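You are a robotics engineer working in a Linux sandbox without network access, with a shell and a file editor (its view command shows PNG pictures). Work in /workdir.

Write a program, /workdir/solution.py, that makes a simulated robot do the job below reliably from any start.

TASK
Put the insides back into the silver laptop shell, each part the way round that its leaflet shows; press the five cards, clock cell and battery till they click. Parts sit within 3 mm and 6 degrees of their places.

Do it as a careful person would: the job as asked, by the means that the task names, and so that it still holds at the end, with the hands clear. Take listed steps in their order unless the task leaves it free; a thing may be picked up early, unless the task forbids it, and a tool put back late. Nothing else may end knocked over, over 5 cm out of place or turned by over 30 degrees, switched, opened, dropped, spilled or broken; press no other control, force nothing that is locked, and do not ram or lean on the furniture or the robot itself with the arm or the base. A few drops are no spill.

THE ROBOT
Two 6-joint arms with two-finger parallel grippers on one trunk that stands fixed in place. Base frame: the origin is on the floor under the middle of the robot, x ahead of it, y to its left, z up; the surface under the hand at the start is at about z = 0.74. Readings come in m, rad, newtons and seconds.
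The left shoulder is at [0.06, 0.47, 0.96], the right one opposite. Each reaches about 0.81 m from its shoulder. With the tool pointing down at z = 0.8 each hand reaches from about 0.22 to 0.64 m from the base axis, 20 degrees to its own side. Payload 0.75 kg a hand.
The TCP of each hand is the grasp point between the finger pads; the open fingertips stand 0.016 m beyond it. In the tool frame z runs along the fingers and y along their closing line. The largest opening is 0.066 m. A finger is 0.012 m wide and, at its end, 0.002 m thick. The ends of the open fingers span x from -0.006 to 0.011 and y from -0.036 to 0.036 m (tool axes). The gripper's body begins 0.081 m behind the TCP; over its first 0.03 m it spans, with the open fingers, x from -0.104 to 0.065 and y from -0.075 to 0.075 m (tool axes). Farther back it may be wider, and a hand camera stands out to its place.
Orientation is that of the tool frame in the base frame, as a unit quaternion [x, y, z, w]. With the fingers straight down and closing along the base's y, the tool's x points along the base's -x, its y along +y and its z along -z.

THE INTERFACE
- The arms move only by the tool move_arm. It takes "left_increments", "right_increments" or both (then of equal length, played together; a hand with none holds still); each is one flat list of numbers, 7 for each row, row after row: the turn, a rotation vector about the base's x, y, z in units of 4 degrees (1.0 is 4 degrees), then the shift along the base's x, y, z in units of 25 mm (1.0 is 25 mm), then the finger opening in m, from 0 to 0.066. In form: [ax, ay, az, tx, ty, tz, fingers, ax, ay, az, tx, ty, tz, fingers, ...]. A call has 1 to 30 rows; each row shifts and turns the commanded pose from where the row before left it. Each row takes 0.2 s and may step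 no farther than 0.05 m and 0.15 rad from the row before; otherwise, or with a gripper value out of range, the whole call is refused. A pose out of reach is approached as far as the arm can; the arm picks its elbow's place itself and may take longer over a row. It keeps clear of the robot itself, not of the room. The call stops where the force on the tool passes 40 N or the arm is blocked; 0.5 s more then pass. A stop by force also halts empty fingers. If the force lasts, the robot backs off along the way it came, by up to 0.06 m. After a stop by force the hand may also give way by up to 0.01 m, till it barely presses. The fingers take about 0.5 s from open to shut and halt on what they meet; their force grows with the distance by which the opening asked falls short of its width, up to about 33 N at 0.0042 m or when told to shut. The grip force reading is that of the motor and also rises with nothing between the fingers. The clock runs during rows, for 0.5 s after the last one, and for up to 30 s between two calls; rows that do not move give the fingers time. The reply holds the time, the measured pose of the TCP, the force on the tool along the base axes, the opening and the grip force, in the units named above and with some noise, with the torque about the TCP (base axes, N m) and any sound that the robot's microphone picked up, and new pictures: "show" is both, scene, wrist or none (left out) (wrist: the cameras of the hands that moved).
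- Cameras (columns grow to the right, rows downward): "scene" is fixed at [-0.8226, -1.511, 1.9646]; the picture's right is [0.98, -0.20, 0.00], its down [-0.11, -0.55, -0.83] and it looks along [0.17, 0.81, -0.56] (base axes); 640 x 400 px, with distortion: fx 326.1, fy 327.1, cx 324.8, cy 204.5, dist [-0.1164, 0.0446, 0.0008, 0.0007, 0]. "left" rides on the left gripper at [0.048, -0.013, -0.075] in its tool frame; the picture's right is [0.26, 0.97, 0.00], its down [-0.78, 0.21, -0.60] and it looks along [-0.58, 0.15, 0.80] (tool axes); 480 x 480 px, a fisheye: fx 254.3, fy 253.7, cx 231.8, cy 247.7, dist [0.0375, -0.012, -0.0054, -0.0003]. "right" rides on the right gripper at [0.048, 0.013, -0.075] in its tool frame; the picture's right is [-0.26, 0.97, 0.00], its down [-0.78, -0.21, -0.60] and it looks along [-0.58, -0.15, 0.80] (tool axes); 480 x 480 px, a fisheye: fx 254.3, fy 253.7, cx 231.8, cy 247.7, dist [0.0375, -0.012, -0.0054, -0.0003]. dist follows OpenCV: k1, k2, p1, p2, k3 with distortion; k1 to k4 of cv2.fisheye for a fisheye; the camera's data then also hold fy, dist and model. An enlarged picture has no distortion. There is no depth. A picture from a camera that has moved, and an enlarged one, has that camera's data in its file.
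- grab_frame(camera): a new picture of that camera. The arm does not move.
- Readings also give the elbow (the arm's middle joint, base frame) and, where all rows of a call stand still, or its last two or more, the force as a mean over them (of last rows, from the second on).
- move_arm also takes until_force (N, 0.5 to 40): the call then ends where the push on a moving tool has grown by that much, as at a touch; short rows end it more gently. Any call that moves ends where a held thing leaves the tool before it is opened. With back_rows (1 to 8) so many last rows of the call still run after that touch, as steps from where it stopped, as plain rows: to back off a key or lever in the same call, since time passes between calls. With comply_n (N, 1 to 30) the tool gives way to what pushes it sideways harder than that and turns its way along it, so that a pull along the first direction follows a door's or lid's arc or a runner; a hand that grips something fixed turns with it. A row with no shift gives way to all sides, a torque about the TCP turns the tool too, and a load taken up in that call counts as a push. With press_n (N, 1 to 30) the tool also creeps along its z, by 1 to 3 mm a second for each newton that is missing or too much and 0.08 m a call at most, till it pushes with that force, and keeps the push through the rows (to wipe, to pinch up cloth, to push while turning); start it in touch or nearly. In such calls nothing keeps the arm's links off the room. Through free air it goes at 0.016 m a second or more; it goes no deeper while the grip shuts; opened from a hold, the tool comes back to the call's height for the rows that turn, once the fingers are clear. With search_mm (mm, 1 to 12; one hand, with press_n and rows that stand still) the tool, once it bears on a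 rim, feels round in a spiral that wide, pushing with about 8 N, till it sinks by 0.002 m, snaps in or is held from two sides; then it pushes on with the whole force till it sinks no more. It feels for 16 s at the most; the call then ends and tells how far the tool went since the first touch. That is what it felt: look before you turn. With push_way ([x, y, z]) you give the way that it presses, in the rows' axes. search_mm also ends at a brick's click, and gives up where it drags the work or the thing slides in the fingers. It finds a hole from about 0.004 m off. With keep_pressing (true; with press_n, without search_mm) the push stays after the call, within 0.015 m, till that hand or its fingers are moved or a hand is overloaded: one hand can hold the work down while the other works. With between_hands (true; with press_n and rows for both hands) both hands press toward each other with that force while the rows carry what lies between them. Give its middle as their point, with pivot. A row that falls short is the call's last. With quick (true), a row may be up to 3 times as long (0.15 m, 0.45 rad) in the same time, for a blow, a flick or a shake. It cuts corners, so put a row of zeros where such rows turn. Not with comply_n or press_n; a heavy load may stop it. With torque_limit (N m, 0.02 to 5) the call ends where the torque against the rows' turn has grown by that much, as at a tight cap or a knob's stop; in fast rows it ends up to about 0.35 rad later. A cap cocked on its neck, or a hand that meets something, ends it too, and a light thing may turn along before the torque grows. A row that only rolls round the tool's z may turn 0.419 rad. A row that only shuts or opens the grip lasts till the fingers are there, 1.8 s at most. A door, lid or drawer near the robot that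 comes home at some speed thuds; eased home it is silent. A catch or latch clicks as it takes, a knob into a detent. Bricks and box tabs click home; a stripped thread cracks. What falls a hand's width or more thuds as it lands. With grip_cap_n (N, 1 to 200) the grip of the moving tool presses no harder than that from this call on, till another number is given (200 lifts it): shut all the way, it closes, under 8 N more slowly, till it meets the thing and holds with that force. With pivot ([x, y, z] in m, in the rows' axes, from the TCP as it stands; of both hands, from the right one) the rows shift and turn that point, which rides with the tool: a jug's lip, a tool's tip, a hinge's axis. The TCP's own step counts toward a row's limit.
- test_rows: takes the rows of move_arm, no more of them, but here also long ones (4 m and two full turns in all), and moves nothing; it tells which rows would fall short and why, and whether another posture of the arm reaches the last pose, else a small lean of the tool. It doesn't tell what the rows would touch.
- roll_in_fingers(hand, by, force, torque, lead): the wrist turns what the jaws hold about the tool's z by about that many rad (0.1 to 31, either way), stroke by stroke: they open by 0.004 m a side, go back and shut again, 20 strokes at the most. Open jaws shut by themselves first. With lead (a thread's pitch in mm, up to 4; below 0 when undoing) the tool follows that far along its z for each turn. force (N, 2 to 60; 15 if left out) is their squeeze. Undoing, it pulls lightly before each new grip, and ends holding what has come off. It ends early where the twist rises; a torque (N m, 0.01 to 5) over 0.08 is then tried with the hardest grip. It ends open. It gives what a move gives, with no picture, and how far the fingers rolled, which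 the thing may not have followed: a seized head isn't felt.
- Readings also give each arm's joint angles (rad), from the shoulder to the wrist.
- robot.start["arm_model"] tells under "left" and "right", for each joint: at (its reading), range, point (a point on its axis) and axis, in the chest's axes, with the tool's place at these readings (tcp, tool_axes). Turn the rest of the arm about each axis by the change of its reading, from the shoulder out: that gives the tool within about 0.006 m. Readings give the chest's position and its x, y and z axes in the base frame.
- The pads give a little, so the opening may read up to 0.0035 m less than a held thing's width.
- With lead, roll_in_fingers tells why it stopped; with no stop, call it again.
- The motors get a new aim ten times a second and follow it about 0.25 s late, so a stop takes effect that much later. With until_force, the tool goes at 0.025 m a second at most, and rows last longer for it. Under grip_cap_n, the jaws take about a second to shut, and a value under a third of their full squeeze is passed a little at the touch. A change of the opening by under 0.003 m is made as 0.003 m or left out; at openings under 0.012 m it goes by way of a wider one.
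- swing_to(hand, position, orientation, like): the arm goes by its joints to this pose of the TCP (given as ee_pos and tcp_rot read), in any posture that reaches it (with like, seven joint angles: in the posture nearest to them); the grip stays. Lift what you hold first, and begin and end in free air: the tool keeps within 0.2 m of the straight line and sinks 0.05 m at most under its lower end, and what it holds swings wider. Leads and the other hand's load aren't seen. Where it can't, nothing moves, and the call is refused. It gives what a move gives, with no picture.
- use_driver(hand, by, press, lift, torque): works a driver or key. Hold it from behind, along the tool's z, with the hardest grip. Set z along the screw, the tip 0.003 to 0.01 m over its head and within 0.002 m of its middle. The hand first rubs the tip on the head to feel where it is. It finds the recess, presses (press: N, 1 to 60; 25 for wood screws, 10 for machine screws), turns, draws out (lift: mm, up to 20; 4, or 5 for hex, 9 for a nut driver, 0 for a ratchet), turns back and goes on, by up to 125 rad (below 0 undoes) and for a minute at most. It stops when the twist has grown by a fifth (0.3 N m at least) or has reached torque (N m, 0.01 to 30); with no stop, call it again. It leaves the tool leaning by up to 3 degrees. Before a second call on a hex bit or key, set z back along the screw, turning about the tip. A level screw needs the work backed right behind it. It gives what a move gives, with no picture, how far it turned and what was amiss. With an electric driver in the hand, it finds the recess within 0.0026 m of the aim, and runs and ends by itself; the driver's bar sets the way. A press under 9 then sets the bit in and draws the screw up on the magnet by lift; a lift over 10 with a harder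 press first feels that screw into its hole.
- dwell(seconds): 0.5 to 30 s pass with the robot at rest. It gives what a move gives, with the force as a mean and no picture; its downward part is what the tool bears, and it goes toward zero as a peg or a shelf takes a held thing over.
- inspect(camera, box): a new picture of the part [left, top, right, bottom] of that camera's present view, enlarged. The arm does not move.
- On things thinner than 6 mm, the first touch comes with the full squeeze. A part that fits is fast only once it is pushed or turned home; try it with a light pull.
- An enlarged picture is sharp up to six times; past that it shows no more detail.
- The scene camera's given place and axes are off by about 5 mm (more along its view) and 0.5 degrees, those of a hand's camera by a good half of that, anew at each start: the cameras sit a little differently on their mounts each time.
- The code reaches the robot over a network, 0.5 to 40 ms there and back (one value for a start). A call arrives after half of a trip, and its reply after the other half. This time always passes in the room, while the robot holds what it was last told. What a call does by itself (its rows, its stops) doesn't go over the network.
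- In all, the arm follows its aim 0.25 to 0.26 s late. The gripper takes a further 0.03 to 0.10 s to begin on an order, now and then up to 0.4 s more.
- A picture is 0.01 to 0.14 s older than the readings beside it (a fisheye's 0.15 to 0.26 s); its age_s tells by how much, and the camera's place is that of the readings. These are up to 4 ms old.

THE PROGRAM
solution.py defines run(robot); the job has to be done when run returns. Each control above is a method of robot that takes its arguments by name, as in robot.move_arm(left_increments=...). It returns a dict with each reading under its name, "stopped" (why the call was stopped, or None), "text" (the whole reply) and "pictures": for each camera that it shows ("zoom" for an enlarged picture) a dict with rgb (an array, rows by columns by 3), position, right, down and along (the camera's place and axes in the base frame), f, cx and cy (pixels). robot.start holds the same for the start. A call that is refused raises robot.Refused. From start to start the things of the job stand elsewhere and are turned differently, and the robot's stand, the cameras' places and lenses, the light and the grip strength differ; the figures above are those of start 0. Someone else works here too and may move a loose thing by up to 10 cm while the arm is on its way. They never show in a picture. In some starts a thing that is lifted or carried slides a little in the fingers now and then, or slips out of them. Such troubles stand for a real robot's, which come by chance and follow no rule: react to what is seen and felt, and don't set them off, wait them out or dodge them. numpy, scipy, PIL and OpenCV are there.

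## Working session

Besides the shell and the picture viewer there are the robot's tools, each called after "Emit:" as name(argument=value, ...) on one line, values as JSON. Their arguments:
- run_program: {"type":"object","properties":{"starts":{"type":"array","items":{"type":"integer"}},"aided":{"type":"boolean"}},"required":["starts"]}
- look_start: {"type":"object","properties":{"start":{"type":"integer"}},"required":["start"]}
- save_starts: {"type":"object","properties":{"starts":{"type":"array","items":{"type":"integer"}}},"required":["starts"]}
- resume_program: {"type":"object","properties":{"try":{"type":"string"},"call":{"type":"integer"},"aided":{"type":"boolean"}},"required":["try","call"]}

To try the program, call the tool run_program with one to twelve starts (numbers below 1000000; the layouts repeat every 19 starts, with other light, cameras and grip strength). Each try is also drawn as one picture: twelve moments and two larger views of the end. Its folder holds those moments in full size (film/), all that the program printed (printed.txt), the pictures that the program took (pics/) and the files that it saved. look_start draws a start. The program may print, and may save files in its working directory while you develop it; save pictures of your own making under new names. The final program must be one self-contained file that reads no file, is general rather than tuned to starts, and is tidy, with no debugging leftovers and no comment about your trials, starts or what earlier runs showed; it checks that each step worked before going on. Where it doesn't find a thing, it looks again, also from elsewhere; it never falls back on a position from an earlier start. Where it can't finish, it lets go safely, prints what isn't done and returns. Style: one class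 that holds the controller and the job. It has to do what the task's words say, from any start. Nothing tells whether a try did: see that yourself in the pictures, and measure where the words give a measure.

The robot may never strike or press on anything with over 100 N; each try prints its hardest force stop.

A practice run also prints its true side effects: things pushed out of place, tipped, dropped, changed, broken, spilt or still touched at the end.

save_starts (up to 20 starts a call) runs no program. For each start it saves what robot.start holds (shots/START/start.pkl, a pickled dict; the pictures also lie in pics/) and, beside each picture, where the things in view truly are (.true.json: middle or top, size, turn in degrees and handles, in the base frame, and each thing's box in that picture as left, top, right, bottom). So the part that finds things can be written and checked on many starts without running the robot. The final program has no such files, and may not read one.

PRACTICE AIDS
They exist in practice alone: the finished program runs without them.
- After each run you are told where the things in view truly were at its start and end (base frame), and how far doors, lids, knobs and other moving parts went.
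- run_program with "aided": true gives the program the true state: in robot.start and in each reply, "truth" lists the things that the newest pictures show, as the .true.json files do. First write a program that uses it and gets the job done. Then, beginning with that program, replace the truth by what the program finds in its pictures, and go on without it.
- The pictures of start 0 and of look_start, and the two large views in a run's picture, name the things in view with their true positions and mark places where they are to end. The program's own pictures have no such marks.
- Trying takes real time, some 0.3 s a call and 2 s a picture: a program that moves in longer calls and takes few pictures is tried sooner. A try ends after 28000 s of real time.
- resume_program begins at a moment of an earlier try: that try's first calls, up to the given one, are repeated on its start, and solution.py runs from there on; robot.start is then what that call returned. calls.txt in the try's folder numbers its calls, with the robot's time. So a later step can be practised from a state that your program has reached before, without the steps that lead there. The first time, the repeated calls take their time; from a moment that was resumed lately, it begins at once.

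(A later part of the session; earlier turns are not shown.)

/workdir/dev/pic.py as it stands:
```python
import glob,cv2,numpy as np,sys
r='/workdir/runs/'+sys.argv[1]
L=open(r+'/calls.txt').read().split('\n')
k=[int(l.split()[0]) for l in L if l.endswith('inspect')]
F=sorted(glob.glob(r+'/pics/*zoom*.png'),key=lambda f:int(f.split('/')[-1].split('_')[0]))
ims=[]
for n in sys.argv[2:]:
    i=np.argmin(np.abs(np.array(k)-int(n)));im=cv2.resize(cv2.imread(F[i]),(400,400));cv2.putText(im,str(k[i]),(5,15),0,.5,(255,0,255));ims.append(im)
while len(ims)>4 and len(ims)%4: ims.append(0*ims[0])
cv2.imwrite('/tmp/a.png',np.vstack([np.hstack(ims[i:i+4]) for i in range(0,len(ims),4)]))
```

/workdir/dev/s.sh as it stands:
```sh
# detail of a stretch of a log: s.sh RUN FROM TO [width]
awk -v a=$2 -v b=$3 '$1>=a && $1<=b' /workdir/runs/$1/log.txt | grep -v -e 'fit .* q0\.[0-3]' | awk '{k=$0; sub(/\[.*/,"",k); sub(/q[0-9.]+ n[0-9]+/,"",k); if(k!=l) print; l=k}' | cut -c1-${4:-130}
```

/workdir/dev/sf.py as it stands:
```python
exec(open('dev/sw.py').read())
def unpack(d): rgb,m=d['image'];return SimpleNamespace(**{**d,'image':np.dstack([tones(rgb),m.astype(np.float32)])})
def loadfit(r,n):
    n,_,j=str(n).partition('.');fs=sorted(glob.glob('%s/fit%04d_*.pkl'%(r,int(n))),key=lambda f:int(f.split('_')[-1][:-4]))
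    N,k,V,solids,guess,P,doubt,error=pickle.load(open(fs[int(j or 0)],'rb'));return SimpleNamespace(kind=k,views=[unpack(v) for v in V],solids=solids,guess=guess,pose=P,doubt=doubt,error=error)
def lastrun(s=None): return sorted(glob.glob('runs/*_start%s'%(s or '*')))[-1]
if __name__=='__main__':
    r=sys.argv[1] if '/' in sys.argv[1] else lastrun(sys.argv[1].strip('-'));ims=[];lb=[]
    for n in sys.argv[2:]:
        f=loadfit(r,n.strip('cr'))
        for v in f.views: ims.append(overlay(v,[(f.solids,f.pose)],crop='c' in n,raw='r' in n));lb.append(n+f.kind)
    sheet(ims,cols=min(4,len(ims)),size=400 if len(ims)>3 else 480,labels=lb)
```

```bash
cd /workdir; bash dev/s.sh 064_start90 725 790 170; grep -n -e 'caddy' runs/064_start90/log.txt | grep -v 'fit ' | awk -F: '$2+0>790' | cut -c1-170;  python3 dev/sf.py runs/064_start79 727cr 735cr 768cr 775cr; cp /tmp/a.png /tmp/b.png; python3 dev/pic.py 064_start90 753 757 761 790
```

```text
726      fit drive q0.51 n171 [-12.5 3.9 0.5 | 0.3 0.1 -0.7] z1.7
726      fit ? q0.92 n122 [0.3 -6.5 -0.1 | 0.0 -0.0 -0.0] z127.1
726      fit upright drive q0.92 n122 [0.3 -6.5 -0.1 | 0.0 -0.0 -0.0] z1.1
726   at [320.2 -222.2 1.1 | 0.0 -0.0 87.7] ([0.32, -0.219, 0.804], -92.0, 90)
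726    route upright drive c0.4 right w13 tip[ -0.    0.1 104.5] lean6 
726  > pick upright drive
728      fit ? q0.97 n409 [0.6 -0.7 -0.2 | 0.0 -0.0 0.1] z127.0
728      fit upright drive q0.97 n409 [0.6 -0.6 -0.2 | 0.0 -0.0 0.1] z1.0
732    lower h 0.2 miss [-0.  -0.7 -0.2  1.9] bear 3.0/5.6
733    pinch gap 12.0 F 32.6
735      fit ? q0.99 n245 [2.5 -0.2 -0.5 | 0.3 -0.1 0.0] z143.5
735      fit upright drive q0.99 n245 [2.7 0.6 -0.5 | 0.3 -0.1 0.0] z17.5
735    route upright drive c0.2 right w13 tip[ -1.1  -0.  105.9] lean6 
735  > insert right
737      fit ? q0.99 n242 [-0.2 -0.0 -0.2 | -0.1 -0.0 0.2] z126.4
737      fit upright drive q0.99 n242 [-0.2 -0.1 -0.2 | -0.1 -0.0 0.2] z37.2
738      fit ? q0.72 n1233 [-0.6 -0.3 -1.4 | -0.1 -0.2 0.2] z-0.2
752    lower h 2.1 miss [-0.3 -1.8 -2.1 -0.5] bear 5.5/3.9
752  > lay_down right
757      fit ? q0.90 n563 [0.8 0.6 -0.2 | -0.1 -0.1 -0.2] z1.0
757      fit drive q1.00 n440 [-7.4 0.5 -0.2 | 0.1 0.6 -0.5] z-740.2
757    inspect drive False [-29.1 0.3 -0.2 | 0.1 0.7 -0.4][-29.1 0.3 -0.2 | 0.1 0.7 -0.4]
757 STATE drive t=1422 cpu=93
759   at [431.8 -185.0 4.8 | -0.4 0.7 87.4] ([0.431, -0.181, 0.751], -92.0, 0)
759  > nudge drive
759   SETBACK in nudge the fingers have no room to push it home
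759 LETGO RuntimeError: the fingers have no room to push it home
759  > follow_shell
761      fit ? q0.89 n809 [-0.2 0.3 -0.0 | -0.1 -0.0 -0.0] z1.2
761 STATE drive t=1427 cpu=94
763   at [431.4 -185.3 4.4 | -0.6 0.9 87.4] ([0.431, -0.181, 0.751], -92.0, 0)
763  > nudge drive
763   SETBACK in nudge the fingers have no room to push it home
763 LETGO RuntimeError: the fingers have no room to push it home
763  > follow_shell
765      fit ? q0.88 n807 [0.0 0.3 0.1 | -0.1 -0.1 0.0] z1.3
765 STATE drive t=1431 cpu=95
767   at [431.9 -185.3 4.6 | -0.5 0.7 87.4] ([0.431, -0.181, 0.751], -92.0, 0)
767  > nudge drive
767   SETBACK in nudge the fingers have no room to push it home
767 LETGO RuntimeError: the fingers have no room to push it home
767  > follow_shell
769      fit ? q0.88 n818 [-0.1 -0.0 -0.0 | -0.1 -0.1 -0.0] z1.2
769 STATE drive t=1436 cpu=96
771   at [431.6 -185.0 4.8 | -0.4 0.7 87.3] ([0.431, -0.181, 0.751], -92.0, 0)
771  > nudge drive
771   SETBACK in nudge the fingers have no room to push it home
771 LETGO RuntimeError: the fingers have no room to push it home
771  > follow_shell
773      fit ? q0.87 n815 [0.1 -0.1 0.1 | -0.1 -0.0 -0.0] z1.4
773 STATE drive t=1441 cpu=96
775   at [431.8 -185.2 4.7 | -0.4 0.7 87.4] ([0.431, -0.181, 0.751], -92.0, 0)
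775  > nudge drive
775   SETBACK in nudge the fingers have no room to push it home
775 LETGO RuntimeError: the fingers have no room to push it home
775  > follow_shell
777      fit ? q0.89 n807 [0.0 0.1 -0.0 | -0.1 -0.1 0.0] z1.2
777 STATE drive t=1446 cpu=97
779   at [431.8 -185.1 4.4 | -0.6 0.9 87.3] ([0.431, -0.181, 0.751], -92.0, 0)
779  > nudge drive
779   SETBACK in nudge the fingers have no room to push it home
779 LETGO RuntimeError: the fingers have no room to push it home
779  > follow_shell
781      fit ? q0.89 n825 [0.0 -0.0 -0.0 | -0.1 -0.1 0.0] z1.2
781 STATE drive t=1450 cpu=98
783   at [431.8 -185.3 4.5 | -0.4 0.8 87.3] ([0.431, -0.181, 0.751], -92.0, 0)
783  > nudge drive
783   SETBACK in nudge the fingers have no room to push it home
783 LETGO RuntimeError: the fingers have no room to push it home
783  > follow_shell
785      fit ? q0.88 n792 [-0.2 0.0 -0.1 | -0.1 -0.0 -0.0] z1.1
785 STATE drive t=1455 cpu=99
787   at [431.7 -185.1 4.7 | -0.3 0.6 87.4] ([0.431, -0.181, 0.751], -92.0, 0)
787  > nudge drive
787   SETBACK in nudge the fingers have no room to push it home
787 LETGO RuntimeError: the fingers have no room to push it home
787  > follow_shell
789      fit ? q0.88 n806 [0.1 -0.2 -0.1 | -0.1 -0.0 -0.0] z1.1
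789 STATE speaker t=1460 cpu=100
620:964    inspect caddy True [0.2 -0.5 -0.2 | -0.8 -0.4 -0.2][0.2 -0.5 -0.0 | -0.0 0.0 -0.2]
688:1043    inspect caddy True [0.1 -0.5 -0.4 | -1.0 -0.1 -0.3][0.1 -0.5 -0.0 | 0.0 -0.0 -0.2]
950:1257    inspect caddy True [0.2 -0.5 -0.1 | -1.0 -0.4 -0.2][0.2 -0.5 0.0 | 0.0 -0.0 -0.2]
```

View /tmp/b.png

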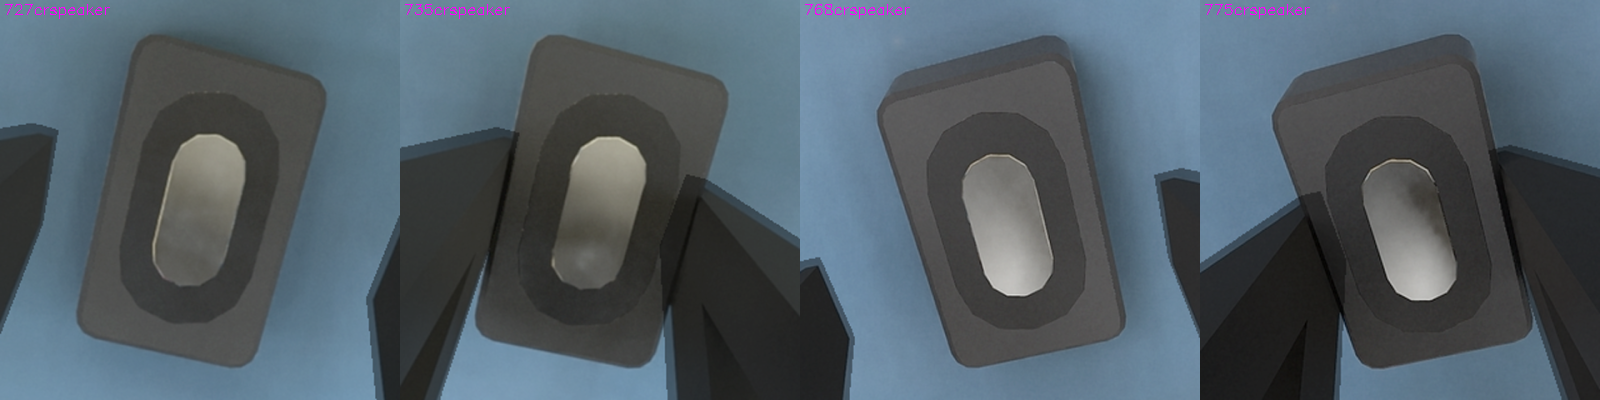

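View /tmp/a.png

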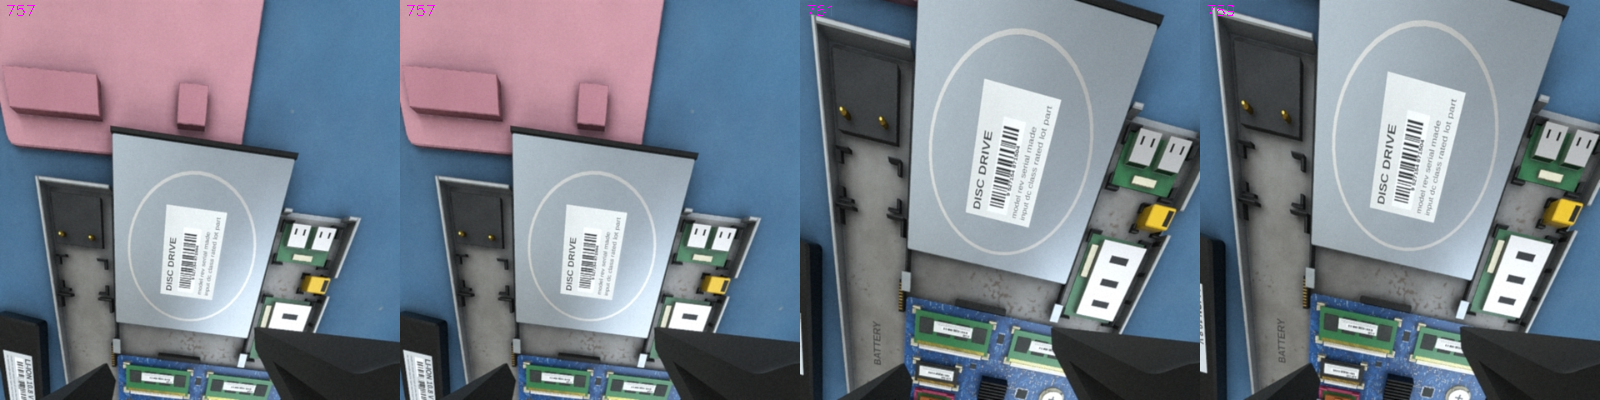

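```bash
cd /workdir; wc -l src/*.py; cat dev/mk.sh; cat src/a_geom.py src/b_models.py
```

```text
   144 src/a_geom.py
   371 src/b_models.py
   327 src/c_vision.py
   251 src/m_motion.py
   102 src/n_look.py
   122 src/o_find.py
   100 src/p_plan.py
   394 src/q_handle.py
   215 src/r_plates.py
    91 src/z_job.py
  2117 total
cd /workdir; cat src/[a-z]_*.py "$@" > solution.py; python3 -m py_compile solution.py && wc -l solution.py
from contextlib import suppress
from functools import cache
from heapq import heappop, heappush
from itertools import pairwise, product
from types import SimpleNamespace

import cv2
import numpy as np
from numpy.lib.stride_tricks import sliding_window_view
from scipy.ndimage import gaussian_filter1d
from scipy.optimize import least_squares
from scipy.spatial.transform import Rotation

MM = 1e-3
DEG = np.pi / 180
UP = np.array([0., 0., 1.])


def turn(vector):
    return cv2.Rodrigues(np.asarray(vector, float))[0]


def turn_vector(matrix):
    return Rotation.from_matrix(matrix[:3, :3]).as_rotvec()


def pose(position=(0, 0, 0), rotation=None):
    matrix = np.eye(4)
    matrix[:3, 3] = position
    if rotation is not None:
        matrix[:3, :3] = rotation
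    return matrix


def flat(x, y, z, yaw=0.):
    return pose((x, y, z), turn(UP * yaw))


def inverse(matrix):
    return pose(-matrix[:3, 3] @ matrix[:3, :3], matrix[:3, :3].T)


def apply(matrix, points):
    """Points moved by a pose, or by each of many poses."""
    origin = matrix[:3, 3] if matrix.ndim == 2 else matrix[..., None, :3, 3]
    return np.asarray(points) @ np.swapaxes(matrix[..., :3, :3], -1, -2) + origin


def shifted(matrix, shift):
    return pose(matrix[:3, 3] + shift, matrix[:3, :3])


def nudged(matrix, step):
    """The pose moved by a shift and a turn about its own origin, both in the outer axes."""
    return pose(matrix[:3, 3] + step[:3], turn(step[3:]) @ matrix[:3, :3])


def squared(matrix):
    """A pose rid of the rounding errors of many products."""
    return pose(matrix[:3, 3], turn(turn_vector(matrix)))


def difference(goal, start):
    return np.r_[goal[:3, 3] - start[:3, 3], turn_vector(goal[:3, :3] @ start[:3, :3].T)]


def yaw_of(matrix):
    return np.arctan2(matrix[1, 0] - matrix[0, 1], matrix[0, 0] + matrix[1, 1])


def wrap(angle):
    return (angle + np.pi) % (2 * np.pi) - np.pi


def norm(vector):
    return np.linalg.norm(vector, axis=-1)


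def unit(vector):
    return vector / np.maximum(norm(vector), 1e-12)[..., None]


def tool_axes(heading, lean=0., roll=0.):
    """Tool rotation: fingers down, leaning toward `heading`, closing across it."""
    return turn(UP * heading) @ turn([0, -lean, 0]) @ turn([roll, 0, 0]) @ np.diag([-1., 1., -1.])


# Arm geometry. Joint angles are those of the right arm; the left arm's are mirrored on reading.
HANDS = ('left', 'right')
SHOULDER = {'left': np.array([.06, .47, .96]), 'right': np.array([.06, -.47, .96])}
MIRROR = {'left': np.array([-1, 1, 1, -1, 1, -1]), 'right': np.ones(6)}
UPPER_ARM, CRANK, FOREARM, HAND = np.hypot(.3, .06), np.arctan2(.06, .3), .3, .1995
LOW = np.array([-1.9, -1.815, CRANK + .23, -2.5, .18, -3.054])
HIGH = np.array([1.9, 1.222, 3.107, 2.5, 2.199, 3.054])
FLANGE = np.array([[0., 0, 1], [0, 1, 0], [-1, 0, 0]])


def forward(hand, q):
    """Tool pose and Jacobian at the joint angles q."""
    waist = turn([0, 0, q[0]])
    elbow = SHOULDER[hand] + UPPER_ARM * waist @ [np.sin(q[1] + CRANK), 0, np.cos(q[1] + CRANK)]
    forearm = waist @ turn([0, q[1] + q[2] - np.pi / 2, 0])
    wrist = elbow + FOREARM * forearm[:, 0]
    palm = forearm @ turn([q[3], 0, 0]) @ turn([0, q[4], 0])
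    tcp = wrist + HAND * palm[:, 0]
    axes = np.array([UP, waist[:, 1], waist[:, 1], forearm[:, 0], palm[:, 1], palm[:, 0]])
    points = np.array([SHOULDER[hand], SHOULDER[hand], elbow, wrist, wrist, wrist])
    jacobian = np.vstack([np.cross(axes, tcp - points).T, axes.T])
    return pose(tcp, palm @ turn([q[5], 0, 0]) @ FLANGE), jacobian


def backward(hand, tool, near=None):
    """Joint angles of one or many tool poses, with the wrist bent down (or as at `near`); NaN beyond reach."""
    x, y, z = np.moveaxis(tool[..., :3, 3] - HAND * tool[..., :3, 2] - SHOULDER[hand], -1, 0)
    bend = (x * x + y * y + z * z - UPPER_ARM ** 2 - FOREARM ** 2) / (2 * UPPER_ARM * FOREARM)
    bend = np.arccos(np.where(np.abs(bend) <= 1, bend, np.nan))
    waist = np.arctan2(y, x)
    upper = np.arctan2(np.hypot(x, y), z) - np.arctan2(FOREARM * np.sin(bend), UPPER_ARM + FOREARM * np.cos(bend))
    along = np.stack([np.sin(upper + bend) * np.cos(waist), np.sin(upper + bend) * np.sin(waist), np.cos(upper + bend)], -1)
    across = np.stack([-np.sin(waist), np.cos(waist), 0 * waist], -1)
    rest = np.stack([along, across, np.cross(along, across)], -2) @ tool[..., :3, :3] @ FLANGE.T
    q = np.stack([waist, upper - CRANK, bend + CRANK, np.arctan2(rest[..., 1, 0], -rest[..., 2, 0]),
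                  np.arccos(np.clip(rest[..., 0, 0], -1, 1)), np.arctan2(rest[..., 0, 1], rest[..., 0, 2])], -1)
    if near is not None and abs(wrap(q[3] - near[3])) > np.pi / 2 and q[4] + near[4] < .8:
        q[3:] = wrap(q[3] + np.pi), -q[4], wrap(q[5] + np.pi)
    return q


def leeway(q):
    """How far joint angles stay from their limits and from a stretched elbow or wrist; negative beyond."""
    return np.nan_to_num(np.minimum(q - LOW, HIGH - q).min(-1), nan=-1)


STIFFNESS = np.array([43., 265, 227, 78, 37, 10.4])


def slack(hand, q):
    """Where the joints' aims lie from their angles: the sag, and half the width of the friction band."""
    tool, jacobian = forward(hand, q)
    lever = np.cross(tool[:3, 2], jacobian[3:].T)[:, 2]
    forearm = np.sin(q[1] + q[2])
    shoulder = 15 * np.sin(q[1] + CRANK) + 12 * forearm + 5 * lever[1]
    sag = -np.array([0, shoulder, 10 * forearm + 3 * lever[2], 0, 4 * lever[4], 0])
    return sag * 1e-3, np.array([3.8, 1.5 + .44 * abs(shoulder), 5, 1.5, 1, 4]) * 1e-3
# What the things look like: upright prisms, in mm, each in its own frame with z = 0 at its underside.
COLOURS = {
    'soot': (27, 27, 26), 'black': (58, 58, 57), 'grey': (127, 125, 123), 'silver': (159, 155, 148), 'steel': (162, 167, 169),
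    'metal': (182, 181, 174), 'chrome': (211, 208, 203), 'white': (228, 227, 223), 'cream': (224, 220, 196),
    'brass': (160, 156, 132), 'tan': (125, 110, 95), 'gold': (175, 150, 85), 'yellow': (232, 193, 62), 'copper': (165, 101, 60), 'red': (152, 78, 75),
    'rose': (161, 71, 92), 'pink': (209, 154, 161), 'green': (68, 115, 76), 'blue': (70, 101, 142), 'mat': (82, 115, 142),
    'slate': (112, 114, 116)}


def prism(points, low, high, colour):
    outline = np.array(points, float) * MM
    return [SimpleNamespace(outline=outline, low=low * MM, high=high * MM, colour=colour, bounds=(outline.min(0), outline.max(0)))]


def box(x, y, length, width, low, high, colour, radius=0):
    angles = (np.arange(4)[:, None] + ([.1, .5, .9] if radius else [.5])).ravel() * np.pi / 2
    rays = np.c_[np.cos(angles), np.sin(angles)]
    return prism((x, y) + np.sign(rays) * (length / 2 - radius, width / 2 - radius) + rays * radius, low, high, colour)


def oval(x, y, length, width, low, high, colour):
    angles = np.arange(24) * np.pi / 12
    return prism(np.c_[x + np.cos(angles) * length / 2, y + np.sin(angles) * width / 2], low, high, colour)


def disc(x, y, diameter, low, high, colour):
    return oval(x, y, diameter, diameter, low, high, colour)


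def bar(start, end, width, low, high, colour):
    along = unit(np.subtract(end, start, dtype=float)) * width / 2
    across = np.array([-along[1], along[0]])
    return prism([start - across, end - across, end + across, start + across], low, high, colour)


def pocket(x, y, length, width, arm, thick, low, high, colour):
    """Four corner brackets round an opening."""
    return join(box(x + i * (length + thick - arm) / 2, y + j * (width + thick) / 2, arm + thick, thick, low, high, colour)
                + box(x + i * (length + thick) / 2, y + j * (width - arm) / 2, thick, arm, low, high, colour)
                for i in SIDES for j in SIDES)


def level(solid, z):
    points = np.full((len(solid.outline), 3), float(z))
    points[:, :2] = solid.outline
    return points


def corners(solids):
    return np.vstack([level(solid, z) for solid in solids for z in (solid.low, solid.high)])


def moved(solids, place):
    return join(prism(apply(place, level(solid, 0))[:, :2] / MM, *(place[2, 3] + np.array([solid.low, solid.high])) / MM, solid.colour)
                for solid in solids)


def join(groups):
    return [solid for group in groups for solid in group]


SIDES = (-1, 1)
SHAPES = {
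    'shell': (
        box(0, 0, 370, 245, 1, 4, 'silver')
        + box(0, 121.3, 370, 2.4, 4, 15.5, 'steel') + box(-183.8, 0, 2.4, 245, 4, 15.5, 'steel')
        + box(-28, -121.3, 314, 2.4, 4, 15.5, 'steel') + box(165, -121.3, 40, 2.4, 4, 15.5, 'steel')
        + box(183.8, 94.7, 2.4, 55.6, 4, 15.5, 'steel')
        + join(disc(x, y, 8, 4, 7.8, 'black') + disc(x, y, 4.8, 7.8, 7.8, 'gold') for x, y in (
            (-88, 58.8), (-30, 31.8), (43, 58.8), (27, 21.8), (-40.1, -35.2), (27, -66.2), (-40.1, -88.2), (-88, -110.2)))
        + join(disc(x, y, 8, 4, 7.8, 'black') + disc(x, y, 3.4, 7.8, 13, 'gold') for x, y in ((-88, -8.2), (43, -110.2)))
        + join(disc(-105, y, 3.5, 4, 14.7, 'gold') for y in (54.8, 8.8))
        + join(box(i * 162.5, 96.1, 36.8, 38.6, 4, 9.8, 'black') + pocket(i * 122, 96, 25.2, 39.2, 6, 2.1, 4, 9.4, 'black')
               + join(disc(i * 151, 96.1 + j * 12, 3.3, 9.8, 15.5, 'gold') for j in SIDES) for i in SIDES)
        + pocket(0, 94.8, 205.4, 45.3, 10, 2.1, 4, 12.3, 'black') + box(50, 70.1, 25.3, 3.7, 4, 11.8, 'black')
        + pocket(-143, -66.2, 71.2, 101.2, 10, 2.3, 4, 9.5, 'black') + box(-143, -12.5, 40, 5.8, 4, 10.8, 'black')
        + pocket(92, -92.1, 61.2, 43.2, 6, 2.2, 4, 8.3, 'black')
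        + pocket(164, -92.1, 27.2, 43.2, 6, 2.2, 4, 8.3, 'black')
        + pocket(136.6, -108.2, 13.3, 17.3, 3.2, 2, 4, 8.7, 'black')
        + join(box(118.1, 1.9 + j * 64.8, 123.4, 2.3, 4, 11.2, 'black') + box(63, 1.9 + j * 64.8, 14, 2.3, 11.2, 17.5, 'black')
               + box(63, 1.9 + j * 62.5, 14, 7, 17.5, 19, 'metal') for j in SIDES)
        + box(54.2, 1.9, 4.4, 43.7, 4, 13.6, 'black')),
    'board': (
        box(0, -.1, 145, 183, 0, 1.8, 'blue') + box(0, 0, 26, 26, 1.8, 16, 'soot')
        + join(disc(x, y, 9.1, 1.8, 1.8, 'copper') + disc(x, y, 4.6, 1.8, 1.8, 'blue') for x, y in ((-65.5, 17.2), (65.5, -85)))
        + box(-35.5, 57.4, 42.2, 42.2, 1.8, 5.1, 'rose') + pocket(-35.5, 57.4, 36.2, 36.2, 5.2, 2.2, 5.1, 7.2, 'rose')
        + join(disc(-35.5, 57.4 + j * 27, 8, 1.8, 8.2, 'grey') + disc(-35.5, 57.4 + j * 27, 2.8, 8.2, 15, 'grey') for j in SIDES)
        + join(box(x, y, length - 5, width - 5, 1.8, 5.1, 'black') + pocket(x, y, length + .8, width + .8, 3.9, 2.3, 1.8, 7.9, 'cream')
               + box(x - length / 2 - 2.6, y, 4.4, width - 9, 1.8, 5.6, 'white') for x, y, length, width in (
                   (6.7, 57.4, 22, 42), (49.8, 47.5, 30, 68), (49.8, -40.8, 30, 68), (-41.5, -16.8, 30, 27), (-41.5, -63, 26, 22)))
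        + disc(2.7, -63, 25.3, 1.8, 4.5, 'cream') + box(2.7, -63, 3.8, 11.8, 4.5, 4.5, 'gold')
        + join(disc(2.7 + i * 8.3, -63 + j * 8.3, 2.4, 4.5, 7.5, 'cream') for i in SIDES for j in SIDES)
        + join(box(x, y, 6.8, 6.8, 1.8, 5.1, 'grey') for x, y in ((-65.5, 63.5), (-65.5, 51.5), (-65.5, 39.5), (-47.5, 17.3)))),
    'chip': (
        box(0, 0, 34.8, 34.8, 0, 1.4, 'green') + box(0, 0, 12.5, 11, 1.4, 1.6, 'grey') + box(-1, 14, 16, 5, 1.4, 1.4, 'black')
        + box(-4, -15.2, 3, 3, 1.4, 1.4, 'white') + prism([(-16.7, 16.7), (-16.7, 14.2), (-14.2, 16.7)], 1.4, 1.4, 'gold')),
    'memory': (
        box(0, 0, 30, 68, 0, 1.4, 'green') + box(-13.3, 0, 3, 63, 1.4, 1.4, 'gold')
        + join(box(3, j * y, 13.8, 12, 1.4, 2.8, 'black') for y in (8, 24) for j in SIDES) + box(4, 0, 9.1, 34.2, 2.8, 2.8, 'white')),
    'storage': (
        box(0, 0, 22, 42, 0, 1.4, 'black') + box(-9.3, 0, 3, 37, 1.4, 1.4, 'gold')
        + box(2, 0, 14, 36, 1.4, 3, 'black') + box(2, 0, 10.1, 33.1, 3, 3, 'white')),
    'modem': (
        box(0, 0, 26, 22, 0, 1.4, 'red') + box(-11.3, 0, 3, 17, 1.4, 1.4, 'gold')
        + box(2, 0, 18, 16, 1.4, 3, 'black') + box(2, 0, 14.1, 13.2, 3, 3, 'white')),
    'radio': (
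        box(0, 0, 30, 27, 0, 1.4, 'green') + box(-13.3, 0, 3, 22, 1.4, 1.4, 'gold') + box(2, 0, 21.8, 20.8, 1.4, 3, 'chrome')),
    'cell': disc(0, 0, 20, 0, 3.2, 'metal'),
    'blower': (
        box(0, 0, 60, 60, 0, 10, 'black', 5) + disc(-2, 0, 17.3, 10, 10, 'white') + box(-27, 0, 5, 50.4, 10, 10, 'yellow')),
    'reader': (
        box(0, 0, 60, 42, 0, 1.4, 'green') + box(0, -4, 53.8, 32.8, 1.4, 8, 'chrome') + box(12, 16.8, 22, 4.8, 1.4, 4.4, 'cream')
        + join(box(x, -4, 4.8, 13.8, 8, 8, 'black') for x in (-16, 0, 16))),
    'port': (
        box(0, 0, 26, 42, 0, 1.4, 'green') + box(-9, 0, 4, 16, 1.4, 4.2, 'cream')
        + join(box(5, j * 10, 15, 14, 1.4, 8, 'chrome') for j in SIDES)),
    'jack': box(0, 0, 12, 16, 0, 14.4, 'yellow', 1) + box(0, -5, 9, 3.9, 15, 15, 'black'),
    'speaker': box(0, 0, 24, 38, 0, 11.4, 'black', 3.3) + box(0, 0, 9.1, 19.1, 12.3, 12.3, 'chrome', 4.4),
    'hinge': (
        box(0, 0, 34, 38, 0, 2, 'brass', 3) + join(disc(-10, j * 12, 5, 2, 2, 'black') for j in SIDES)
        + box(1.5, 0, 15, 7.8, 9, 9, 'tan') + box(3, 0, 3.8, 11.8, 2, 12.6, 'brass') + box(12, 0, 5.3, 11.3, 6, 51.9, 'steel')),
    'caddy': (
        box(0, 0, 70, 100, 0, 9, 'black') + box(0, -2, 69, 95.2, 9.4, 9.4, 'chrome') + box(0, 48, 36, 3.2, 9, 9, 'gold')
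        + disc(0, 31, 15.7, 9.4, 9.4, 'grey') + disc(0, 31, 12.8, 9.4, 9.4, 'chrome') + box(0, -12, 56, 58, 9.4, 9.4, 'white')),
    'drive': (
        box(1.3, 0, 126, 125.5, 0, 13, 'steel') + box(-63, 0, 2.8, 128, 0, 13.5, 'black') + box(3.4, 0, 62, 46, 13, 13, 'white')),
    'upright caddy': box(-.3, 0, 8.8, 100, 0, 70, 'black') + box(4.4, -2, .6, 95.2, .5, 69.5, 'chrome'),
    'upright drive': (
        box(0, 0, 13, 125.5, 0, 126, 'steel') + box(0, 0, 13.2, 128, 126, 128.7, 'black') + box(-.1, 18.1, 4, 13.2, 128.7, 128.7, 'grey')),
    'battery': (
        box(0, 0, 204, 44.3, 0, 16, 'black', 4) + box(-24.2, 0, 84.3, 28.2, 18, 18, 'white') + box(50.8, -18, 26, 5.2, 18, 18, 'yellow')),
    'pipe': (
        box(-59, -1, 15, 60, 0, 11.5, 'copper') + box(56, 0, 28, 28, 7.5, 10.5, 'copper') + box(56, 0, 13.7, 66, 10.5, 11.8, 'steel')
        + join(disc(56, j * 27, 4.4, 11.8, 11.8, 'black') for j in SIDES)
        + join(bar(start, end, 7.7, 11.5, 14.2, 'copper') for start, end in pairwise(
            ((-59, -30.4), (-59, 20.8), (-51, 28), (-.6, 28), (9.1, 21.3), (23.1, 4.1), (34, 0), (69, 0))))),
}
FINGER = MM * np.array([(5, .2, 0), (-5, .2, 0), (5, 2, 0), (-5, 2, 0), (-40, 9, -95), (-40, 46, -95), (23, 9, -95), (23, 46, -95)])


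def fingers(tip, gap, margin=0.):
    """The corners of both fingers."""
    grown = (FINGER[:, None] + margin * np.array([(1, 1, 1), (1, -1, 1), (-1, -1, 1), (-1, 1, 1)])).reshape(-1, 3)
    return [apply(tip, (grown + (0, gap / 2, 0)) * (1, side, 1)) for side in SIDES]


def finger_skin():
    """Points on the surface of one finger, close together at its end."""
    rings = []
    for depth in (0, 2, 5, 9, 14, 20, 28, 38, 50, 62, 80):
        across = np.linspace(-5 - .37 * depth, 5 + .19 * depth + 4 * (depth > 40), 7)
        inner, outer = .2 + .1 * depth, 2 + .45 * depth
        rings += [(x, y, -depth) for x in across for y in (inner, outer)] + [(x, (inner + outer) / 2, -depth) for x in across[[0, -1]]]
    return MM * np.array(rings)


SKIN = finger_skin()
BODY = MM * np.array([(x, y, z) for x in np.linspace(-107, 62, 7) for y in np.linspace(-75, 75, 5) for z in (-97, -127)])


def gripper(gap):
    return np.vstack([(SKIN + (0, gap / 2, 0)) * (1, side, 1) for side in SIDES] + [BODY])


def clearance(points, things, most=.012):
    """The least distance, up to `most`, from each set of points to the things."""
    flat_points = points.reshape(-1, 3)
    least = np.full(len(flat_points), most)

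    def within(points, low, high, top):
        x, y, z = points.T
        return np.flatnonzero((z < top + most) & (x > low[0] - most) & (x < high[0] + most) & (y > low[1] - most) & (y < high[1] + most))

    for thing in things:
        hull = apply(thing.pose, corners(thing.solids))
        near = within(flat_points, hull.min(0), hull.max(0), hull[:, 2].max())
        local = apply(inverse(thing.pose), flat_points[near])
        for solid in thing.solids if len(near) else []:
            close = within(local, *solid.bounds, solid.high)
            if len(close):
                normals = unit(np.roll(solid.outline, -1, 0) - solid.outline) @ [[0, -1], [1, 0]]
                aside = (local[close, :2] @ normals.T - (solid.outline * normals).sum(1)).max(1)
                least[near[close]] = np.minimum(least[near[close]], np.maximum(aside, local[close, 2] - solid.high))
    return least.reshape(points.shape[:-1]).min(-1)


# The leaflet's steps: each part, what it sits on, and its place there (x, y, z in mm, turn in degrees).
STEPS = (
    ('blower', 'shell', -128, 31.8, 4, 0), ('jack', 'shell', 136.6, -108.2, 4, 0), ('board', 'shell', -22.5, -25.3, 7.8, 0),
    ('chip', 'board', -35.5, 57.4, 5.6, 0), ('pipe', 'board', -91.5, 57.4, -2, 0),
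    ('memory', 'board', 49.8, 47.5, 5.1, 0), ('memory', 'board', 49.8, -40.8, 5.1, 0), ('cell', 'board', 2.7, -63, 4.5, 0),
    ('modem', 'board', -41.5, -63, 5.1, 0), ('radio', 'board', -41.5, -16.8, 5.1, 0), ('storage', 'board', 6.7, 57.4, 5.1, 0),
    ('port', 'shell', 164, -92.1, 4, 0), ('reader', 'shell', 92, -92.1, 4, 0),
    ('caddy', 'shell', -143, -66.2, 4, 0), ('drive', 'shell', 120.7, 1.9, 4, 180),
    ('speaker', 'shell', -122, 96, 4, 0), ('speaker', 'shell', 122, 96, 4, 0), ('battery', 'shell', 0, 94.8, 4, 0),
    ('hinge', 'shell', -161, 96.1, 9.8, 180), ('hinge', 'shell', 161, 96.1, 9.8, 0))
CARDS = ('memory', 'storage', 'modem', 'radio')
THIN = (*CARDS, 'chip', 'cell')
CLICKING = (*CARDS, 'cell', 'battery')
UNDER = {**dict.fromkeys(THIN, ['board']), 'pipe': ['blower', 'chip']}
EQUAL_TURNS = {'speaker': (0, 180), 'cell': range(0, 360, 15)}
# Shifts along y, in mm, at which a part looks much like itself, so that a fit has to be begun from each of them.
SLIDES = {'memory': (0, -16, 16), 'upright caddy': (0, -8, 8, -16, 16), 'upright drive': (0, -8, 8, -16, 16, -24, 24)}
PEDESTAL = .0135

# The two hinges differ only in the mottling of their plates: this is the right one's less the left one's, along one side, 2 mm a cell.
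MOTTLING = np.array([[int(digit) - 4 for digit in row] for row in (
    '344344346434445', '223344357643456', '654465324653335', '555564113653213', '235455125564334')])

# Where to pinch each part: x, y, the closing line's direction, the width there, the fingertips' height, and a cost.
PINCHES = {
    'blower': [(0, y, 0, 60, 3, abs(y) / 20) for y in (-10, 0, 10)] + [(x, 0, 90, 60, 3, abs(x) / 20) for x in (-10, 0, 10)],
    'jack': [(0, 0, 0, 12, 6.5, 0), (0, 0, 90, 16, 6.5, .2)],
    'board': [(0, 0, 0, 26, 5, 0), (0, 0, 90, 26, 5, 0)],
    'chip': [(0, 0, 0, 34.8, -.6, 0), (0, 0, 90, 34.8, -.6, .2)],
    'pipe': [(-20, 28, 90, 7.7, 9.5, .2), (-10, 28, 90, 7.7, 9.5, 0), (16, 12.7, 39, 7.7, 9.5, .3)],
    'memory': [(0, y, 0, 30, -.3, abs(y) / 20) for y in (-12, 0, 12)],
    'storage': [(0, 0, 0, 22, -.3, .6), (0, 0, 90, 42, -.3, 0)],
    'modem': [(0, 0, 0, 26, -.3, .6), (0, 0, 90, 22, -.3, 0)],
    'radio': [(0, 0, 0, 30, -.3, .6), (0, 0, 90, 27, -.3, 0)],
    'cell': [(0, 0, direction, 20, .3, 0) for direction in range(0, 180, 30)],
    'port': [(5, 0, 90, 34, 2.5, 0), (5, -10, 0, 15, 4.6, .8), (5, 10, 0, 15, 4.6, .8)],
    'reader': [(0, -4, 0, 53.8, 2.5, .2), (-8, -4, 90, 32.8, 2.5, 0)],
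    'speaker': [(0, 0, 0, 24, 4, 0), (0, 0, 90, 38, 6, .1), (0, 0, 0, 24, 6, .2)],
    'battery': [(x, 0, 90, 44, z, abs(x) / 20 + (z < 7)) for x in (-20, -10, 0, 10, 20) for z in (2, 9.5)],
    'hinge': [(12, 0, 0, 6, 25, 0), (12, 0, 90, 12, 25, .2)],
    'upright caddy': [(0, 0, 0, 9.4, 48, 0)],
    'upright drive': [(0, 0, 0, 13, 104, 0)],
}
TOWING = {'battery': [(x, 0, 90, 44, 9.5, .5) for x in (-90, -70, -45, 45, 70, 90)]}

# The squeeze in N, the height of what guides a part into its place, and how far above its place it may be let go.
HANDLING = {kind: SimpleNamespace(squeeze=squeeze, rim=rim * MM, drop=drop * MM) for kinds, squeeze, rim, drop in (
    (CARDS, 12, 2.8, 1.6), (['chip'], 12, 1.8, 1.2), (['cell'], 10, 3, 1.3), (['blower'], 20, 10.7, 0), (['board'], 200, 5.2, 0),
    (['pipe'], 20, 6, 0), (['jack', 'port', 'reader'], 15, 4.7, 0), (['speaker'], 25, 5.7, 0), (['hinge'], 15, 5.7, 0),
    (['battery'], 200, 8.3, 4.5), (['upright caddy'], 200, 5.5, 1.8), (['upright drive'], 200, 7.2, 1.8)) for kind in kinds}

# A small part that slips out of the fingers may land on its back, where it shows no marks, and the jack also on a side.
FALLEN = {'fallen ' + kind: kind for kind in (*THIN, 'blower', 'port', 'reader', 'speaker', 'jack')}
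SHAPES.update({name: moved(SHAPES[kind][:1], flat(0, 0, max(solid.high for solid in SHAPES[kind]) - SHAPES[kind][0].high))
               for name, kind in FALLEN.items()})
SHAPES.update({'sidelong jack': box(0, 0, 14.4, 16, 0, 12, 'yellow', 1), 'endwise jack': box(0, 0, 14.4, 12, 0, 16, 'yellow', 1)})
FALLEN.update({'sidelong jack': 'jack', 'endwise jack': 'jack'})
HANDLING.update({name: HANDLING[kind] for name, kind in FALLEN.items()})
PINCHES.update({
    name: [(*np.roll((end * max(0, size[axis] / 2 - 9), 0), axis), 90 - 90 * axis, size[1 - axis], -.3 if kind in THIN else 4, 0)
           for size in [np.ptp(SHAPES[name][0].outline, axis=0) / MM] for axis in (0, 1) for end in SIDES]
    for name, kind in FALLEN.items()})


def footprint(solids, spacing=.008):
    """Points all over the underside of a shape's hull."""
    hull = cv2.convexHull(np.float32(corners(solids)[:, :2]))
    rim = [np.linspace(a, b, int(norm(b - a) / spacing * 2) + 1, endpoint=False) for a, b in pairwise([*hull[:, 0], hull[0, 0]])]
    inner = [(x, y) for x in np.arange(-.12, .12, spacing) for y in np.arange(-.12, .12, spacing)
             if cv2.pointPolygonTest(hull, (x, y), False) > 0]
    return np.pad(np.vstack([*rim, inner]), ((0, 0), (0, 1)))


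def ways(kind, tips, widths, costs, rough=False):
    """Grips in a part's own frame: fingertip poses, widths, costs and the points of the just opened gripper."""
    points = [apply(tip, gripper(width + 3 * MM)) + UP * HANDLING[kind].drop for tip, width in zip(tips, widths)]
    return SimpleNamespace(tips=np.array(tips), widths=np.array(widths), costs=np.array(costs), points=np.array(points),
                           rough=np.full(len(tips), rough))


@cache
def grips(kind, rough=False):
    """All ways to pinch a part. Rough ones may be askew to its sides, too flat for the camera or, to tow it, far off its middle."""
    found, pinches, askew = [], PINCHES[kind] + TOWING.get(kind, []) * rough, (-30, -15, 0, 15, 30) if rough else (0,)
    pad = MM * np.array([(x, 0, -depth) for x in np.linspace(-5, 5, 21) for depth in np.arange(0, 3, .5)])
    for (x, y, direction, width, height, cost), skew, side, lean in product(pinches, askew, SIDES, range(-36, 55 if rough else 37, 6)):
        top = max(solid.high for solid in SHAPES[kind] if cv2.pointPolygonTest(np.float32(solid.outline), (x * MM, y * MM), True) > -.004)
        axes = tool_axes((direction + skew + 90 * side) * DEG, lean * DEG)
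        points = pad @ axes.T
        z = height * MM - points[:, 2].min()
        middle = points[points[:, 2] + z < top].mean(0)
        width = width / np.cos(skew * DEG) + 14 * abs(np.tan(skew * DEG))
        hidden = kind == 'hinge' and axes[0, 0] > .5 and lean < -20
        cost += (lean / 50) ** 2 + abs(skew) / (3 if kind in TOWING else 10) + 6 * hidden
        found.append((pose((x * MM - middle[0], y * MM - middle[1], z), axes), width * MM, cost))
    room = clearance(ways(kind, *zip(*found)).points, [SimpleNamespace(solids=SHAPES[kind], pose=np.eye(4))])
    return ways(kind, *zip(*(way for way, free in zip(found, room) if free > .3 * MM and way[1] < .062)), rough)


# The caddy and the drive are wider than the fingers open. Each is pushed till its foot, its +x end, meets the shell, is tipped up
# there, taken by its faces, set on its foot at a slant some way short of its place, lowered, and nudged home.
PLATES = {'caddy': MM * np.array([70, 100, 9.4]), 'drive': MM * np.array([128.7, 127, 13.2])}
SHORT = {'caddy': .0065, 'drive': .026}
SLANT = 45 * DEG


def tipped(kind, angle):
    """A plate tipped up about the lower edge of its foot."""
    foot = flat(PLATES[kind][0] / 2, 0, 0)
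    return foot @ pose(rotation=turn([0, angle, 0])) @ inverse(foot)


def upright(kind):
    """The frame of a plate's upright shape in its own."""
    return pose(PLATES[kind] * (.5, 0, .5), turn([0, -np.pi / 2, 0]))


def halves(kind, side):
    """Half a plate's length and width when it is pushed toward one of its four sides, and the opening to push it with."""
    length, width = PLATES[kind][side % 2] / 2, PLATES[kind][1 - side % 2] / 2
    return length, width, np.minimum(2 * width - .018, .066)


@cache
def pushers(kind, heights, shut):
    """Poses of fingertips that push along x on a plate's edge at x = 0, some mm above its underside, and their costs.
    Open fingers push side by side, shut ones with the back of one of them."""
    tips, costs, ridges = [], [], np.linspace(FINGER[[2, 3]], FINGER[[7, 5]], 200).reshape(-1, 3)
    for height, heading, lean in product(heights, np.radians((90, -90) if shut else (0, 180)), range(-24, 49, 12)):
        axes = tool_axes(heading, lean * DEG)
        points = np.vstack([ridges, ridges * (1, -1, 1)]) @ axes.T
        z = height * MM - points[:, 2].min()
        points = points[points[:, 2] + z < PLATES[kind][2]]
        tips.append(pose((-points[:, 0].max(), -points[:, 1].mean(), z), axes))
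        costs.append(((lean - 12 * np.cos(heading)) / 30) ** 2 + (height - heights[0]) / 2)
    return np.array(tips), np.array(costs)


def lever_point(kind, angle, height):
    """Where a point on a plate's rear end gets to when the plate is tipped up with its foot against a stop."""
    length, _, thickness = PLATES[kind]
    return apply(tipped(kind, angle), (-length / 2, 0, height)) - (thickness * np.sin(angle), 0, 0)


@cache
def levers(kind, step):
    """Ways for the open fingers to tip a plate up by the pad of one of them, the tool rolling along for part of the way."""
    paths, costs = [], []
    for side, lean, follow in product(SIDES, (0, 15, 30, -15), (50, 40, 30)):
        paths.append([])
        for angle in np.radians(np.arange(0, 91, step)):
            axes = turn([0, min(angle, follow * DEG) - 14 * DEG, 0]) @ tool_axes(side * np.pi / 2, lean * DEG)
            point = lever_point(kind, angle, .003 + .005 * abs(np.sin(lean * DEG)))
            paths[-1].append(pose(point - side * axes[:, 1] * .033, axes))
        costs.append(abs(lean) / 20 + (50 - follow) / 10)
    return np.array(paths), np.array(costs)


def twist(starts, ends):
    """The steady motion between places (x + i y, yaw) in the plane: the way in the mover's own axes, and the turn."""
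    angle = wrap((ends - starts)[..., 1].real)
    return (ends - starts)[..., 0] * np.exp(-1j * (starts[..., 1] + angle / 2)) / np.sinc(angle / 2 / np.pi), angle


def glide(start, way, angle, shares):
    """The positions and headings, as complex numbers, at shares of a steady motion."""
    way, angle = way[..., None] * shares, angle[..., None] * shares
    return start[0] + way * np.exp(1j * (start[1] + angle / 2)) * np.sinc(angle / 2 / np.pi), np.exp(1j * (start[1] + angle))


def level_poses(positions, headings, z):
    matrices = np.tile(flat(0, 0, z), (len(positions), 1, 1))
    for column, values in ((0, headings), (1, 1j * headings), (3, positions)):
        matrices[:, 0, column], matrices[:, 1, column] = values.real, values.imag
    return matrices


def thrust(kind, way, angle):
    """How to push a plate through steady motions: toward which side, where across it, and how near that comes to slipping."""
    side = np.rint(np.angle(way) / np.pi * 2).astype(int) % 4
    way = way / 1j ** side + 1e-9
    length, width, gap = halves(kind, side)
    across = -((length ** 2 + width ** 2 / 3) * angle + length * way.imag) / way.real
    play = width - gap / 2 - .007
    return side, np.clip(across, -play, play), np.maximum(np.abs(way.imag) / (.005 + .1 * way.real), np.abs(across) / (width - .012))
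```

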